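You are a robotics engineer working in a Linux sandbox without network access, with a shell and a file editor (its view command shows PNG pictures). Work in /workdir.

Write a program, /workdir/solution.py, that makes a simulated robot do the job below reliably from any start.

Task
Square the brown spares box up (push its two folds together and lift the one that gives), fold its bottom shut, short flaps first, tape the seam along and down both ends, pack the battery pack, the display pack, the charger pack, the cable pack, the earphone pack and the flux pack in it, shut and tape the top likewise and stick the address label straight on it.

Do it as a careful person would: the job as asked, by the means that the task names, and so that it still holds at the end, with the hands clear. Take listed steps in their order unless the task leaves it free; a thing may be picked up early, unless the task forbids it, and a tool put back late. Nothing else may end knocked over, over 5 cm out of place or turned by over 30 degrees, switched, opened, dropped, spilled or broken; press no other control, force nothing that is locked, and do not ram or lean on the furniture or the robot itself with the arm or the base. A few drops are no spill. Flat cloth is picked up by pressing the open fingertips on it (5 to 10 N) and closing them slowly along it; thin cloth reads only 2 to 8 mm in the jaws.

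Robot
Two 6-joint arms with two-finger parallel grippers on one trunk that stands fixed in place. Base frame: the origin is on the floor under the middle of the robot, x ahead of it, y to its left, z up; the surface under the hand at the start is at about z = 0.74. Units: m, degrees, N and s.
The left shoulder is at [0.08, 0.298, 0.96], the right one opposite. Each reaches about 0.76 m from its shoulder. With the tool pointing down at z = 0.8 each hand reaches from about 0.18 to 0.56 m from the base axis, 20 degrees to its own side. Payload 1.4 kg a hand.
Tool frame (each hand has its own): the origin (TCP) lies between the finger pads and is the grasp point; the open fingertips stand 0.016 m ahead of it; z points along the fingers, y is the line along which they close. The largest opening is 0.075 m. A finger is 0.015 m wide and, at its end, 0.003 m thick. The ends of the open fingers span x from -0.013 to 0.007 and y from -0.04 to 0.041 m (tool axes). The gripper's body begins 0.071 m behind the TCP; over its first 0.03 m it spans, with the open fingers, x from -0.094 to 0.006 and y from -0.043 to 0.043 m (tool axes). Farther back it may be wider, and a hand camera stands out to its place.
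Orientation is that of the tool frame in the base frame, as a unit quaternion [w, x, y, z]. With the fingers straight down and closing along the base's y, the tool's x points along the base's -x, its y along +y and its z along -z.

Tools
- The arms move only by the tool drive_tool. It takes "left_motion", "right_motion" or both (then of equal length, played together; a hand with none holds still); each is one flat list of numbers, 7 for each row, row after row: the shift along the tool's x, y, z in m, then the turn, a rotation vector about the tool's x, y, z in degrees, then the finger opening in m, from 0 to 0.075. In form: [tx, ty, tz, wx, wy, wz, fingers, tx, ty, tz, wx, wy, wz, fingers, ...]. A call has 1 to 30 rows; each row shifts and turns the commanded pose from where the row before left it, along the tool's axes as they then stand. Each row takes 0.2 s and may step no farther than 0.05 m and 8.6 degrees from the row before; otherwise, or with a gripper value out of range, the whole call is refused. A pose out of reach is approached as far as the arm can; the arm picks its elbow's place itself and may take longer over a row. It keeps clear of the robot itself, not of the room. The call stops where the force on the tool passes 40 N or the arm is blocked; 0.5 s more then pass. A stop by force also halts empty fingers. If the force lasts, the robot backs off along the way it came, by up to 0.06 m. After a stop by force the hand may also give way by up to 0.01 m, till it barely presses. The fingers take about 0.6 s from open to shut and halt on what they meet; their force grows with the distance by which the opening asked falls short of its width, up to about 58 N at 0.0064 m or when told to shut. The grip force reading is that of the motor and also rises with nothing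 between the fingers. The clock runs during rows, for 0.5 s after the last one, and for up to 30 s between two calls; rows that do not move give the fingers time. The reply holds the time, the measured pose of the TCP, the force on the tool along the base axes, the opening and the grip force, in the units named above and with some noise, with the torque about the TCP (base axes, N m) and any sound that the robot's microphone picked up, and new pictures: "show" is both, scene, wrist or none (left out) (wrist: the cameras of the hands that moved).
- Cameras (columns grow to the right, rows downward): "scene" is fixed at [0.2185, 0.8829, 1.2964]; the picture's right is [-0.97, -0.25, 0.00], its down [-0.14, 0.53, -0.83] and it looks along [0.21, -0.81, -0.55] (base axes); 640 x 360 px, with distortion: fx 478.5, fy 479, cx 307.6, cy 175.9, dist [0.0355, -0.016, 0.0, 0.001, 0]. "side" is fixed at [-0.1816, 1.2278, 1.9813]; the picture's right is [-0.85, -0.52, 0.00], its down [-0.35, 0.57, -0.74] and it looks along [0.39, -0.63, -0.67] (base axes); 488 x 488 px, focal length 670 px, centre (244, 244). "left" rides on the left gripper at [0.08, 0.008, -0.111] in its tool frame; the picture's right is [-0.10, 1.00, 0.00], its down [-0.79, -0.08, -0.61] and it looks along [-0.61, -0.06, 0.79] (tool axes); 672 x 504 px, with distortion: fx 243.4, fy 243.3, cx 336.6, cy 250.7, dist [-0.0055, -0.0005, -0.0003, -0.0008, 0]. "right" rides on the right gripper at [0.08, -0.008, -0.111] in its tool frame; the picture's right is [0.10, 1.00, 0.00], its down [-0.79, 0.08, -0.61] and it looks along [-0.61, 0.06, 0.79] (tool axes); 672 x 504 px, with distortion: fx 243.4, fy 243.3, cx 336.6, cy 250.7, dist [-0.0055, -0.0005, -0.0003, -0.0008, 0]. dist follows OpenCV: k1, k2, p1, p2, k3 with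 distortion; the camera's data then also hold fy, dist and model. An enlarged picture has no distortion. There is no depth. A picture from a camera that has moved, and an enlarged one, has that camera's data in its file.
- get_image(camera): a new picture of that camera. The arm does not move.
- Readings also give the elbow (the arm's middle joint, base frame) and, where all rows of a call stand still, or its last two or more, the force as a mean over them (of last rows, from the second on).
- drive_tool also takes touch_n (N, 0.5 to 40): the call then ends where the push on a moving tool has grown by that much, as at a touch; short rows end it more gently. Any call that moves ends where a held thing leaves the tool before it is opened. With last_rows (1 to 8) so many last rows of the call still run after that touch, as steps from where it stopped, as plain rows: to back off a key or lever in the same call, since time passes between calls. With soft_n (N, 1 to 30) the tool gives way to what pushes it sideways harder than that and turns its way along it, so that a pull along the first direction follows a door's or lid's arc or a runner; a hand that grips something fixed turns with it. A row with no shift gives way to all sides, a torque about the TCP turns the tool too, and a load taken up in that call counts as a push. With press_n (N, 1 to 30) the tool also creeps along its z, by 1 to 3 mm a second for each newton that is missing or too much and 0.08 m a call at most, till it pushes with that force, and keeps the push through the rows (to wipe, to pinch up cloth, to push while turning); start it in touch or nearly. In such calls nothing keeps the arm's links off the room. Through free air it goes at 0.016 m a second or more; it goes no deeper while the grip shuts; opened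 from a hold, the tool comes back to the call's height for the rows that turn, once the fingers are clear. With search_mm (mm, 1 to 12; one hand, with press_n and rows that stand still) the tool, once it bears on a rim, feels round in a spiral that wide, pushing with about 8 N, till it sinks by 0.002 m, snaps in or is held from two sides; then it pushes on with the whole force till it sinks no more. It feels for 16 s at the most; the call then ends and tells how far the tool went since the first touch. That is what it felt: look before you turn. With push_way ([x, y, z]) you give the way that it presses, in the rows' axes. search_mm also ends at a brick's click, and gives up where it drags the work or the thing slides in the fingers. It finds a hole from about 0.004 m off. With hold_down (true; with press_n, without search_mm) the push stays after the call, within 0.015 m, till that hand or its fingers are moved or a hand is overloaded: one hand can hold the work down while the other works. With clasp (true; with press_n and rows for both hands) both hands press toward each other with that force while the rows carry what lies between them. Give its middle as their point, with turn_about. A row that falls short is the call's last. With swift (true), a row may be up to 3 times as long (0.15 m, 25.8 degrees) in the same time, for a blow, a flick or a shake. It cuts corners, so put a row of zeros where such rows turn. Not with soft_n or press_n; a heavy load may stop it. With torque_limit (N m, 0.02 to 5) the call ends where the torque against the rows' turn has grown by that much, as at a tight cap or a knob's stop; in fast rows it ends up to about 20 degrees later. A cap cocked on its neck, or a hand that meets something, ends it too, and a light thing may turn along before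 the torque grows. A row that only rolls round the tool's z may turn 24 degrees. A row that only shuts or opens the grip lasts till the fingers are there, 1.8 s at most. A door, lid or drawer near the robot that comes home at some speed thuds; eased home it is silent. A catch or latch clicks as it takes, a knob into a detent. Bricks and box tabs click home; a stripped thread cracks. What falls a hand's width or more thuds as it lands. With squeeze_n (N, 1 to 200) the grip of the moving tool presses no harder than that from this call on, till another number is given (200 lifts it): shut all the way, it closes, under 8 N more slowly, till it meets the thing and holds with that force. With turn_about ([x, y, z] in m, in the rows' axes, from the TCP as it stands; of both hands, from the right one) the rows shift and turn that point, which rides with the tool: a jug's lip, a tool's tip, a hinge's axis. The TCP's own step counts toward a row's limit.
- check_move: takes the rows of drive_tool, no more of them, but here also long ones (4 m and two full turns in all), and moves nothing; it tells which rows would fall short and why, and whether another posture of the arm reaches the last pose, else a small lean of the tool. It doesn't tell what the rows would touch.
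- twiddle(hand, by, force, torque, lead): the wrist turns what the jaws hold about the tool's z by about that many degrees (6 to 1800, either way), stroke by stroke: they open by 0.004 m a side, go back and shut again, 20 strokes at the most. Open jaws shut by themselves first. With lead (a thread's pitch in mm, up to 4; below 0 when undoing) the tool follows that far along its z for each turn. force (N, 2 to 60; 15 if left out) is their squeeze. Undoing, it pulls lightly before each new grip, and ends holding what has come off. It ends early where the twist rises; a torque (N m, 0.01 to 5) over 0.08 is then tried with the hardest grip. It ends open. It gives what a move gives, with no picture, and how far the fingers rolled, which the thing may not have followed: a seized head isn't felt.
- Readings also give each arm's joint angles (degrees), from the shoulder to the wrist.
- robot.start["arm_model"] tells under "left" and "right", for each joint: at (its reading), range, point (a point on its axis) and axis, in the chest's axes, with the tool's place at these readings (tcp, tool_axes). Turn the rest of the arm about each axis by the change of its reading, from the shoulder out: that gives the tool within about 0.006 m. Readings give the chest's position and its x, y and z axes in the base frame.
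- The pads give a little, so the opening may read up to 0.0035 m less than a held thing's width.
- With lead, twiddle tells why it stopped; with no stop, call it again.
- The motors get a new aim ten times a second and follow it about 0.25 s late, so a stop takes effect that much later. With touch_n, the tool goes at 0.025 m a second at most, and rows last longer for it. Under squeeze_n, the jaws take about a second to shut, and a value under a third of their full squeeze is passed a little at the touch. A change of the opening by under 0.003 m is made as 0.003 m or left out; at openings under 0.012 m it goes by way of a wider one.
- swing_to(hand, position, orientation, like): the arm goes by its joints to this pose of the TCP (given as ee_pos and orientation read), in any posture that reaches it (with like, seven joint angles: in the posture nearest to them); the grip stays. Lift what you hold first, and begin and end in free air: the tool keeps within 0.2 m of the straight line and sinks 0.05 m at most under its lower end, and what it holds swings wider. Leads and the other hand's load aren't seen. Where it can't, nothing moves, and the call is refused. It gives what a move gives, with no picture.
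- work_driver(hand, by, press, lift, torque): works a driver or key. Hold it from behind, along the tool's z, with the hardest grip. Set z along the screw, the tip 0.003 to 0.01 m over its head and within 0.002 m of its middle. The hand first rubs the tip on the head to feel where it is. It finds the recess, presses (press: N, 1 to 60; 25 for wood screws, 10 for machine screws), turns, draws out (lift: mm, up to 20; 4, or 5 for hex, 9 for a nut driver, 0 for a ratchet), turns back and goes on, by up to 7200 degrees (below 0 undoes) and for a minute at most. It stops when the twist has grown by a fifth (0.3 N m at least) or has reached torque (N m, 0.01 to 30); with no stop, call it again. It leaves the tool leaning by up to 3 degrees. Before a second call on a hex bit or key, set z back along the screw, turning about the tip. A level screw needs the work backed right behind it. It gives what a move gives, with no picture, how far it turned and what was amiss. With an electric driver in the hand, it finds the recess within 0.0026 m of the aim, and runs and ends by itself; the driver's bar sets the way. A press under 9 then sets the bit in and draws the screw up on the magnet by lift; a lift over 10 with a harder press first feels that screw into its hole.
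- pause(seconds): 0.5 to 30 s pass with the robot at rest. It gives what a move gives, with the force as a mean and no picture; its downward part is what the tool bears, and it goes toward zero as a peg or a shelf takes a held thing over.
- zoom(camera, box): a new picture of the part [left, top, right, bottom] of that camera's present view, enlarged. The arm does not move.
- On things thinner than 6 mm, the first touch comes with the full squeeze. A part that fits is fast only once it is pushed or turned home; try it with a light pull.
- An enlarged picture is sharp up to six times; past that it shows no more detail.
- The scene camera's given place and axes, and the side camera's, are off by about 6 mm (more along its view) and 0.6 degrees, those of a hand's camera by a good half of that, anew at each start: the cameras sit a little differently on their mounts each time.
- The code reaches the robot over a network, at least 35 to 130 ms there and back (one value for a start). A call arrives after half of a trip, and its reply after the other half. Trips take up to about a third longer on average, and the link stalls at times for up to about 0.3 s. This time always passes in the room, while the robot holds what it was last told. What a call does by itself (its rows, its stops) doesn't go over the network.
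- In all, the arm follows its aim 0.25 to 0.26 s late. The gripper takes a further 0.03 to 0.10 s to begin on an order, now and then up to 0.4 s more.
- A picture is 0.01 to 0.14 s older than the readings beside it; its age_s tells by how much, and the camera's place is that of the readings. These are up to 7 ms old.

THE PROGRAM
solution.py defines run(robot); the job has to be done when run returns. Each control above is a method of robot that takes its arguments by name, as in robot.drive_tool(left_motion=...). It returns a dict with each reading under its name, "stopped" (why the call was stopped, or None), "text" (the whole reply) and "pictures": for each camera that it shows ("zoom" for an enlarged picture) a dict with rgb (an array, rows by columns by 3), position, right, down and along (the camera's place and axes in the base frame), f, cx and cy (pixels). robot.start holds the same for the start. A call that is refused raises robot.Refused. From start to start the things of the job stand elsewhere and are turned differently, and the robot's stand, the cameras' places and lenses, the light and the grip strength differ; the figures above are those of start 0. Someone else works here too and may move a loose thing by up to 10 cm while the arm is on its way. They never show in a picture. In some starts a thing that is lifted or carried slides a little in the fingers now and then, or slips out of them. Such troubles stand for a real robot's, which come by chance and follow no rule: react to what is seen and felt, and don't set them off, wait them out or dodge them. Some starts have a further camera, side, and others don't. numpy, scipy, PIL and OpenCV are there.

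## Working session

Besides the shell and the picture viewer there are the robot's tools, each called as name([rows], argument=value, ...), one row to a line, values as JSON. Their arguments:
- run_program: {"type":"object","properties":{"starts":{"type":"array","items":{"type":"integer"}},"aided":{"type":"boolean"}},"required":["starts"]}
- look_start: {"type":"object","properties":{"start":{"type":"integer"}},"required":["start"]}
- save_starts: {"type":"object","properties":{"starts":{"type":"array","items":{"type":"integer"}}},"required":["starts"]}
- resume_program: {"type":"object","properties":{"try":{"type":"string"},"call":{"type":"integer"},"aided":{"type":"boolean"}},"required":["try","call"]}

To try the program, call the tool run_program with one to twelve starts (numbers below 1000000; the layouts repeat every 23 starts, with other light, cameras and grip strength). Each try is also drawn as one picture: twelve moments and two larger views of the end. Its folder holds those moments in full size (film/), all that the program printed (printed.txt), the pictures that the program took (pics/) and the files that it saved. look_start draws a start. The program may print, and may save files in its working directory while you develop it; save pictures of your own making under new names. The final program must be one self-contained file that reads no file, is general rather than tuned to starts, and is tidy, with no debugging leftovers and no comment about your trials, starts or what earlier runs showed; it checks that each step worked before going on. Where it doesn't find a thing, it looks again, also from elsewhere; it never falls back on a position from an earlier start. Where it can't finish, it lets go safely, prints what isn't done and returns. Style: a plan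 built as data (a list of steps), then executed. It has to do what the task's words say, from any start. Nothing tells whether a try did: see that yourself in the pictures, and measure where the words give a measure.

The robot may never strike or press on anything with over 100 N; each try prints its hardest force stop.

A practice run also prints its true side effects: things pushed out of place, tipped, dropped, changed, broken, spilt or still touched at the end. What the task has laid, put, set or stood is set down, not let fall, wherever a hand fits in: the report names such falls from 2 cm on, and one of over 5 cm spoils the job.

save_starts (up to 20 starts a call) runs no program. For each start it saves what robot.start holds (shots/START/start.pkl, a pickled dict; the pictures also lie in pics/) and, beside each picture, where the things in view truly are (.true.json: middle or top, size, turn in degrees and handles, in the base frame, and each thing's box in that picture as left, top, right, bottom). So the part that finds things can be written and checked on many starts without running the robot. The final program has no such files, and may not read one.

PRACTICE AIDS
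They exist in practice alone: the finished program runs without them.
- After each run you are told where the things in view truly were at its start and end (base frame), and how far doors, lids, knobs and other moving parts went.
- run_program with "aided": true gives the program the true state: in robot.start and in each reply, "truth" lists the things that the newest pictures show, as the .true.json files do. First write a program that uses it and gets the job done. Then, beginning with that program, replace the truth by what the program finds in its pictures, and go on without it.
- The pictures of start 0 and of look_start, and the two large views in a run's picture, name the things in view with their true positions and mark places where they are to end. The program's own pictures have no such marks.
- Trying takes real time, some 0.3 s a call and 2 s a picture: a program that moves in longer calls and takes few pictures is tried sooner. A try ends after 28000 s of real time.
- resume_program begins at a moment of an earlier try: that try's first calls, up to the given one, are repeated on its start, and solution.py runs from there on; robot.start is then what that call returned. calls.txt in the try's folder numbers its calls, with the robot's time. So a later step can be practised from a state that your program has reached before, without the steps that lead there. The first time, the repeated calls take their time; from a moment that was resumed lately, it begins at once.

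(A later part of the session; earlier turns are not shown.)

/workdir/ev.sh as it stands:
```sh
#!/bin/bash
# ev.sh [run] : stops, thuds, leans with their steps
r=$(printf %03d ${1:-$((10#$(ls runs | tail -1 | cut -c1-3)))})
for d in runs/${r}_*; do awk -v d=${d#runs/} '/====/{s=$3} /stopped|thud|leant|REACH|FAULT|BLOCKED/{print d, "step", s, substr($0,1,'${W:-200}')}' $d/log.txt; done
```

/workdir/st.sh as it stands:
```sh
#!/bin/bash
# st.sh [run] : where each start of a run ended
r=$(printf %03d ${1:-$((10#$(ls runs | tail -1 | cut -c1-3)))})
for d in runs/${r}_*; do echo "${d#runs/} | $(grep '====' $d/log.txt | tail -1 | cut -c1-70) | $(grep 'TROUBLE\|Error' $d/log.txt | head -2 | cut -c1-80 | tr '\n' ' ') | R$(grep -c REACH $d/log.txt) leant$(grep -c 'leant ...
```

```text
truly, at the start (base frame, m): battery pack middle [0.302, 0.26, 0.751], turned -49.0 degrees; brown spares box inside top [0.263, 0.035, 0.818], turned -11.0 degrees; display pack middle [0.232, 0.398, 0.752], turned 173.0 degrees; charger pack middle [0.42, 0.289, 0.758], turned -93.0 degrees; cable pack middle [0.604, 0.397, 0.754], turned -44.0 degrees; earphone pack middle [0.308, 0.47, 0.755], turned -89.0 degrees; flux pack middle [0.375, 0.364, 0.756], turned 156.0 degrees; address label middle [0.313, -0.404, 0.815], turned -88.0 degrees; brown spares box front bottom flap middle [0.255, -0.009, 0.742], turned to 0.0 degrees (shut 90.0, open 0.0); brown spares box left bottom flap middle [0.221, 0.002, 0.748], turned to 0.0 degrees (shut 90.0, open 0.0); brown spares box left wall middle [0.237, 0.083, 0.748], turned to 2.0 degrees (shut 90.0, open 0.0); brown spares box back bottom flap middle [0.402, -0.037, 0.751], turned to 0.0 degrees (shut 90.0, open 0.0); brown spares box back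 wall middle [0.418, 0.048, 0.751], turned to 178.0 degrees (shut 90.0, open 0.0); brown spares box left top flap middle [0.252, 0.164, 0.748], turned to 0.0 degrees (shut 90.0, open 0.0); brown spares box front top flap middle [0.287, 0.161, 0.742], turned to 0.0 degrees (shut 90.0, open 0.0); yellow scrap tray middle [0.41, 0.575, 0.752], turned -90.0 degrees
truly, at the end (base frame, m): brown spares box middle [0.461, 0.092, 0.79], turned -49.0 degrees; battery pack middle [0.477, 0.015, 0.758], turned 130.0 degrees; brown spares box inside top [0.403, 0.041, 0.748], turned -49.0 degrees; display pack middle [0.432, 0.064, 0.756], turned -48.0 degrees; charger pack middle [0.369, 0.02, 0.761], turned -48.0 degrees; cable pack middle [0.426, 0.064, 0.782], turned 131.0 degrees; earphone pack middle [0.413, -0.039, 0.762], turned -51.0 degrees; flux pack middle [0.359, 0.01, 0.795], turned -139.0 degrees; address label middle [0.424, 0.054, 0.84], turned 41.0 degrees; label feeder middle [0.339, -0.403, 0.777], turned -88.0 degrees; brown spares box left top flap middle [0.356, 0.096, 0.832], turned to 93.2 degrees (shut 90.0, open 0.0); red tape gun middle [0.391, -0.231, 0.769], turned -6.0 degrees; brown spares box left wall middle [0.33, 0.124, 0.79], turned to 89.0 degrees (shut 90.0, open 0.0); brown spares box front top flap middle [0.432, 0.067, 0.838], turned to 90.3 degrees (shut 90.0, open 0.0); brown spares box left bottom flap middle [0.356, 0.096, 0.746], turned to 90.5 degrees (shut 90.0, open 0.0); brown spares box back top flap middle [0.376, 0.014, 0.838], turned to 90.3 degrees (shut 90.0, open 0.0)
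truly, parts that move: brown spares box front bottom flap turns from 90 (shut) to 0 (open) degrees: 0 at the start, 0 to 90.4 on the way, 90 at the end; brown spares box left bottom flap turns from 90 (shut) to 0 (open) degrees: 0 at the start, 0 to 154.7 on the way, 90.5 at the end; brown spares box left wall turns from 90 (shut) to 0 (open) degrees: 2 at the start, 2 to 135 on the way, 89 at the end; brown spares box back bottom flap turns from 90 (shut) to 0 (open) degrees: 0 at the start, -18.4 to 90.4 on the way, 90 at the end; brown spares box back wall turns from 90 (shut) to 0 (open) degrees: 178 at the start, 45 to 178 on the way, 91 at the end; brown spares box left top flap turns from 90 (shut) to 0 (open) degrees: 0 at the start, 0 to 153.7 on the way, 93.2 at the end; brown spares box front top flap turns from 90 (shut) to 0 (open) degrees: 0 at the start, -0.4 to 90.5 on the way, 90.3 at the end; brown spares box back top flap turns from 90 (shut) to 0 (open) degrees: 0 at the start, -0.8 to 90.5 on the way, 90.3 at the end
The box is packed, taped and labelled.

start 113: the program ran to its end; ended at 1749 s after 1131 calls; force stops 0; side effects: none; picture: runs/103_start113/film.png
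truly, at the start (base frame, m): brown spares box middle [0.392, 0.034, 0.742], turned -55.0 degrees; battery pack middle [0.307, 0.253, 0.751], turned -109.0 degrees; brown spares box inside top [0.358, 0.009, 0.818], turned -55.0 degrees; display pack middle [0.303, 0.37, 0.752], turned 80.0 degrees; charger pack middle [0.578, 0.062, 0.758], turned 112.0 degrees; cable pack middle [0.626, 0.32, 0.754], turned -119.0 degrees; earphone pack middle [0.59, 0.165, 0.755], turned -59.0 degrees; flux pack middle [0.535, 0.281, 0.756], turned 99.0 degrees; address label middle [0.67, -0.432, 0.815], turned -58.0 degrees; brown spares box left top flap middle [0.44, 0.11, 0.748], turned to 0.0 degrees (shut 90.0, open 0.0); brown spares box left wall middle [0.372, 0.062, 0.748], turned to 2.0 degrees (shut 90.0, open 0.0); brown spares box left bottom flap middle [0.305, 0.015, 0.748], turned to 0.0 degrees (shut 90.0, open 0.0); brown spares box front bottom flap middle [0.322, -0.016, 0.742], turned to 0.0 degrees (shut 90.0, open 0.0); brown spares box front top flap middle [0.463, 0.083, 0.742], turned to 0.0 degrees (shut 90.0, open 0.0); brown spares box back bottom flap middle [0.408, -0.139, 0.751], turned to 0.0 degrees (shut 90.0, open 0.0); brown spares box back wall middle [0.479, -0.089, 0.751], turned to 178.0 degrees (shut 90.0, open 0.0)
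truly, at the end (base frame, m): brown spares box middle [0.473, 0.013, 0.79], turned -95.0 degrees; battery pack middle [0.429, -0.055, 0.758], turned 85.0 degrees; brown spares box inside top [0.396, 0.019, 0.748], turned -95.0 degrees; display pack middle [0.434, 0.014, 0.756], turned -94.0 degrees; charger pack middle [0.354, 0.031, 0.761], turned 85.0 degrees; cable pack middle [0.431, 0.019, 0.782], turned 85.0 degrees; earphone pack middle [0.346, -0.041, 0.762], turned -96.0 degrees; flux pack middle [0.348, 0.029, 0.795], turned 175.0 degrees; address label middle [0.422, 0.016, 0.84], turned -7.0 degrees; brown spares box left top flap middle [0.403, 0.091, 0.832], turned to 93.3 degrees (shut 90.0, open 0.0); brown spares box left wall middle [0.405, 0.129, 0.79], turned to 88.9 degrees (shut 90.0, open 0.0); red tape gun middle [0.417, -0.346, 0.769], turned -14.0 degrees; brown spares box right top flap middle [0.39, -0.056, 0.834], turned to 90.0 degrees (shut 90.0, open 0.0); brown spares box right wall middle [0.387, -0.094, 0.79], turned to 88.9 degrees (shut 90.0, open 0.0); brown spares box back top flap middle [0.357, 0.019, 0.838], turned to 90.2 degrees (shut 90.0, open 0.0); brown spares box back wall middle [0.319, 0.022, 0.79], turned to 91.1 degrees (shut 90.0, open 0.0)
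truly, parts that move: brown spares box left top flap turns from 90 (shut) to 0 (open) degrees: 0 at the start, 0 to 153.8 on the way, 93.3 at the end; brown spares box left wall turns from 90 (shut) to 0 (open) degrees: 2 at the start, 2 to 135 on the way, 88.9 at the end; brown spares box left bottom flap turns from 90 (shut) to 0 (open) degrees: 0 at the start, 0 to 154.6 on the way, 90.5 at the end; brown spares box front bottom flap turns from 90 (shut) to 0 (open) degrees: 0 at the start, -1.9 to 90.4 on the way, 90 at the end; brown spares box front top flap turns from 90 (shut) to 0 (open) degrees: 0 at the start, -0.2 to 90.5 on the way, 90.3 at the end; brown spares box back bottom flap turns from 90 (shut) to 0 (open) degrees: 0 at the start, -18.7 to 90.5 on the way, 90 at the end; brown spares box back wall turns from 90 (shut) to 0 (open) degrees: 178 at the start, 45 to 178 on the way, 91.1 at the end; brown spares box back top flap turns from 90 (shut) to 0 (open) degrees: 0 at the start, -1.1 to 90.4 on the way, 90.2 at the end
The box is packed, taped and labelled.

start 114: the program ran to its end; ended at 1832 s after 1260 calls; force stops 1, the hardest at 40 N; side effects: none; picture: runs/103_start114/film.png
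truly, at the start (base frame, m): brown spares box middle [0.46, 0.005, 0.742], turned -90.0 degrees; battery pack middle [0.604, 0.322, 0.751], turned 67.0 degrees; brown spares box inside top [0.418, 0.005, 0.818], turned -90.0 degrees; display pack middle [0.375, 0.304, 0.752], turned 9.0 degrees; charger pack middle [0.541, 0.175, 0.758], turned -10.0 degrees; cable pack middle [0.619, 0.228, 0.754], turned -87.0 degrees; earphone pack middle [0.63, -0.141, 0.755], turned 52.0 degrees; flux pack middle [0.638, 0.062, 0.756], turned -4.0 degrees; address label middle [0.595, -0.497, 0.815], turned -90.0 degrees; brown spares box back bottom flap middle [0.374, -0.145, 0.751], turned to 0.0 degrees (shut 90.0, open 0.0); brown spares box front bottom flap middle [0.374, 0.005, 0.742], turned to 0.0 degrees (shut 90.0, open 0.0); rubber keypad middle [0.461, 0.625, 0.775], turned -90.0 degrees; brown spares box back wall middle [0.46, -0.145, 0.751], turned to 178.0 degrees (shut 90.0, open 0.0); brown spares box left bottom flap middle [0.378, 0.04, 0.748], turned to 0.0 degrees (shut 90.0, open 0.0); red front shell middle [0.485, 0.625, 0.774], turned -90.0 degrees; steel display clip middle [0.505, 0.625, 0.773], turned -90.0 degrees
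truly, at the end (base frame, m): brown spares box middle [0.492, 0.012, 0.79], turned -96.0 degrees; battery pack middle [0.446, -0.054, 0.758], turned -96.0 degrees; brown spares box inside top [0.416, 0.02, 0.748], turned -96.0 degrees; display pack middle [0.454, 0.012, 0.756], turned -96.0 degrees; charger pack middle [0.377, 0.03, 0.761], turned 83.0 degrees; cable pack middle [0.448, 0.017, 0.782], turned 85.0 degrees; earphone pack middle [0.379, -0.044, 0.762], turned 86.0 degrees; flux pack middle [0.375, 0.028, 0.795], turned -7.0 degrees; address label middle [0.436, 0.016, 0.84], turned -7.0 degrees; brown spares box left top flap middle [0.424, 0.092, 0.832], turned to 93.5 degrees (shut 90.0, open 0.0); brown spares box left wall middle [0.427, 0.13, 0.79], turned to 89.0 degrees (shut 90.0, open 0.0); brown spares box right top flap middle [0.407, -0.054, 0.834], turned to 90.0 degrees (shut 90.0, open 0.0); brown spares box right wall middle [0.404, -0.092, 0.79], turned to 89.0 degrees (shut 90.0, open 0.0); brown spares box back top flap middle [0.377, 0.022, 0.838], turned to 90.2 degrees (shut 90.0, open 0.0); red tape gun middle [0.483, -0.35, 0.769], turned 2.0 degrees; brown spares box back wall middle [0.339, 0.026, 0.79], turned to 91.0 degrees (shut 90.0, open 0.0)
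truly, parts that move: brown spares box back bottom flap turns from 90 (shut) to 0 (open) degrees: 0 at the start, -18.6 to 90.4 on the way, 90 at the end; brown spares box front bottom flap turns from 90 (shut) to 0 (open) degrees: 0 at the start, 0 to 90.4 on the way, 90 at the end; brown spares box back wall turns from 90 (shut) to 0 (open) degrees: 178 at the start, 45 to 178 on the way, 91 at the end; brown spares box left bottom flap turns from 90 (shut) to 0 (open) degrees: 0 at the start, 0 to 155 on the way, 90.7 at the end; brown spares box back top flap turns from 90 (shut) to 0 (open) degrees: 0 at the start, -0.9 to 90.4 on the way, 90.2 at the end; brown spares box left wall turns from 90 (shut) to 0 (open) degrees: 2 at the start, 2 to 135 on the way, 89 at the end; brown spares box right top flap turns from 90 (shut) to 0 (open) degrees: -0 at the start, -0 to 137.8 on the way, 90 at the end; brown spares box left top flap turns from 90 (shut) to 0 (open) degrees: 0 at the start, 0 to 154.2 on the way, 93.5 at the end
The box is packed, taped and labelled.
```

```bash
cd /workdir; ./st.sh | cut -c1-150; W=150 ./ev.sh | head -30
```

```text
103_start103 | [1114] ==== 26 smooth the label down  clock 1640 |  | R0 leant0 stop0 thud0
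103_start108 | [1080] ==== 26 smooth the label down  clock 1579 |  | R0 leant0 stop0 thud0
103_start109 | [1093] ==== 26 smooth the label down  clock 1607 |  | R0 leant0 stop0 thud0
103_start110 | [1084] ==== 26 smooth the label down  clock 1538 |  | R1 leant0 stop0 thud0
103_start111 | [1223] ==== 26 smooth the label down  clock 1811 |  | R3 leant0 stop1 thud0
103_start112 | [1117] ==== 26 smooth the label down  clock 1645 |  | R1 leant0 stop0 thud0
103_start113 | [1108] ==== 26 smooth the label down  clock 1689 |  | R0 leant0 stop1 thud0
103_start114 | [1237] ==== 26 smooth the label down  clock 1768 |  | R0 leant0 stop2 thud0
103_start92 | [1116] ==== 26 smooth the label down  clock 1644 |  | R0 leant0 stop0 thud0
103_start93 | [1057] ==== 26 smooth the label down  clock 1571 |  | R0 leant0 stop0 thud0
103_start95 | [1084] ==== 26 smooth the label down  clock 1555 |  | R0 leant0 stop1 thud0
103_start98 | [1085] ==== 26 smooth the label down  clock 1603 |  | R0 leant0 stop0 thud0
103_start110 step 3 [170] REACH left overbend move 6 7 -11 [-37 67 41 97 55 -45]
103_start111 step 4 [168] REACH left stand_up move 2 3 -2 [26 40 40 86 75 -52]
103_start111 step 17 [739] TEXT (stopped in row 5 (left hand): the held thing left the tool; the commanded pose is now the measured one)
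103_start111 step 22 [925] FAULT the tape does not stick
103_start111 step 25 [1218] REACH right lay_label move 6 7 -1 [21 23 156 -59 49 -119]
103_start111 step 25 [1219] REACH right lay_label move 3 4 -1 [21 -1 152 -30 49 -119]
103_start112 step 25 [1071] REACH right peel_label move 1 2 -2 [27 36 128 92 134 -100]
103_start113 step 16 [700] TEXT (stopped in row 1 (left hand): the held thing left the tool; the commanded pose is now the measured one)
103_start114 step 2 [125] TEXT (stopped in row 7 (right hand): the force on the tool passed its limit at 40 N (the readings are from after the stop); the commanded pose i
103_start114 step 22 [957] TEXT (stopped in row 6 (right hand): the held thing left the tool; the commanded pose is now the measured one)
103_start95 step 24 [1002] TEXT (stopped in row 1 (right hand): the held thing left the tool; the commanded pose is now the measured one)
```

```bash
cd /workdir && ls runs | tail -15 && ls runs/103_start111 runs/103_start111/film && cat runs/103_start111/printed.txt | tail -40
```

```text
100_start66
101_start66
102_start54
103_start103
103_start108
103_start109
103_start110
103_start111
103_start112
103_start113
103_start114
103_start92
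103_start93
103_start95
103_start98
runs/103_start111:
calls.txt
film
film.png
log.txt
pics
printed.txt
shots.pkl
solution.py
state.txt

runs/103_start111/film:
00_0s.png
01_59s.png
02_131s.png
03_188s.png
04_290s.png
05_451s.png
06_691s.png
07_897s.png
08_1105s.png
09_1301s.png
10_1600s.png
11_1870s.png
The box is packed, taped and labelled.
```

View /workdir/runs/103_start111/film.png

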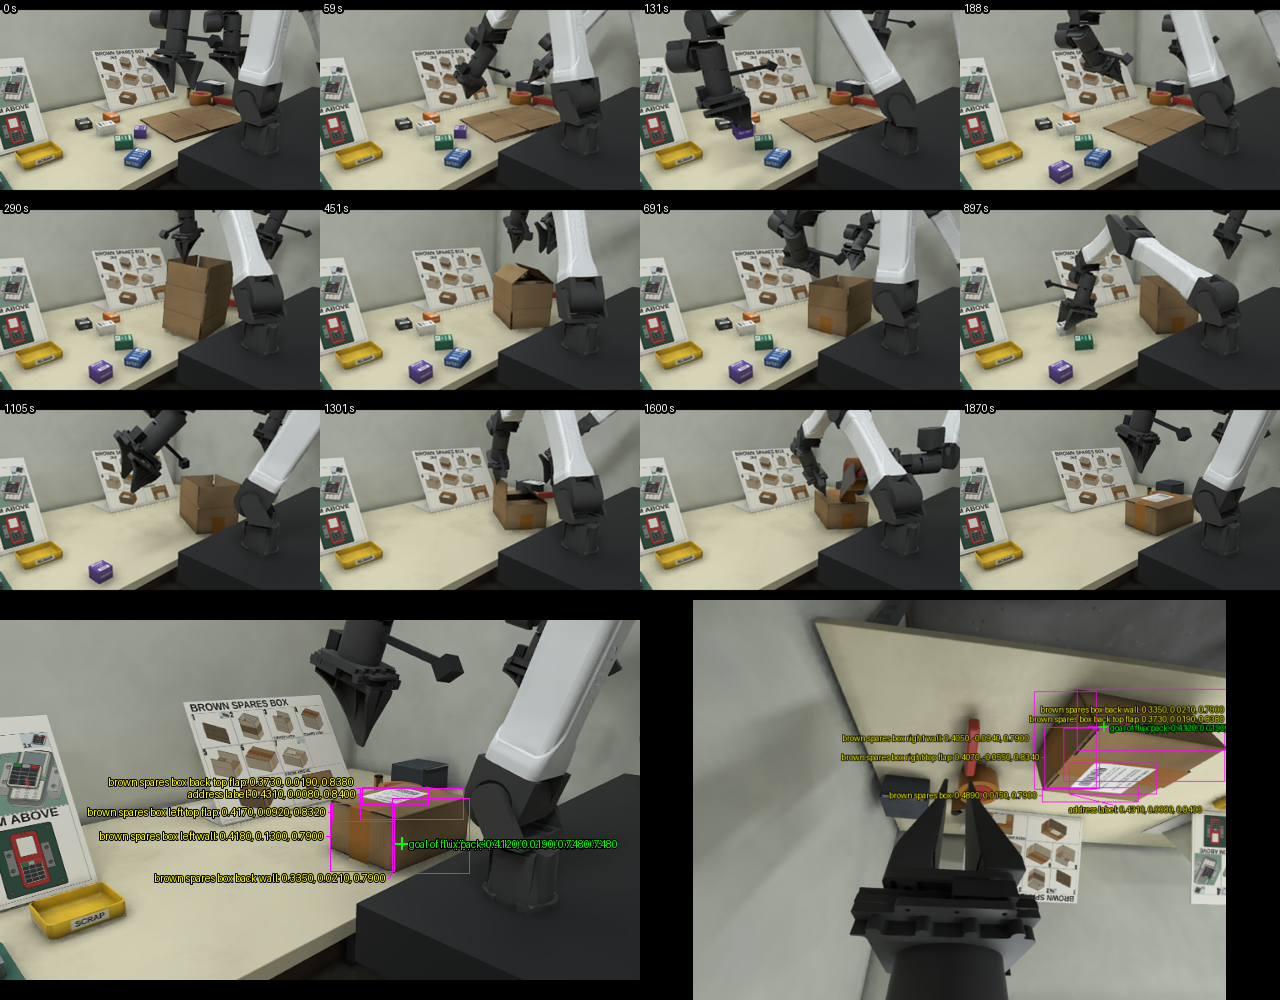

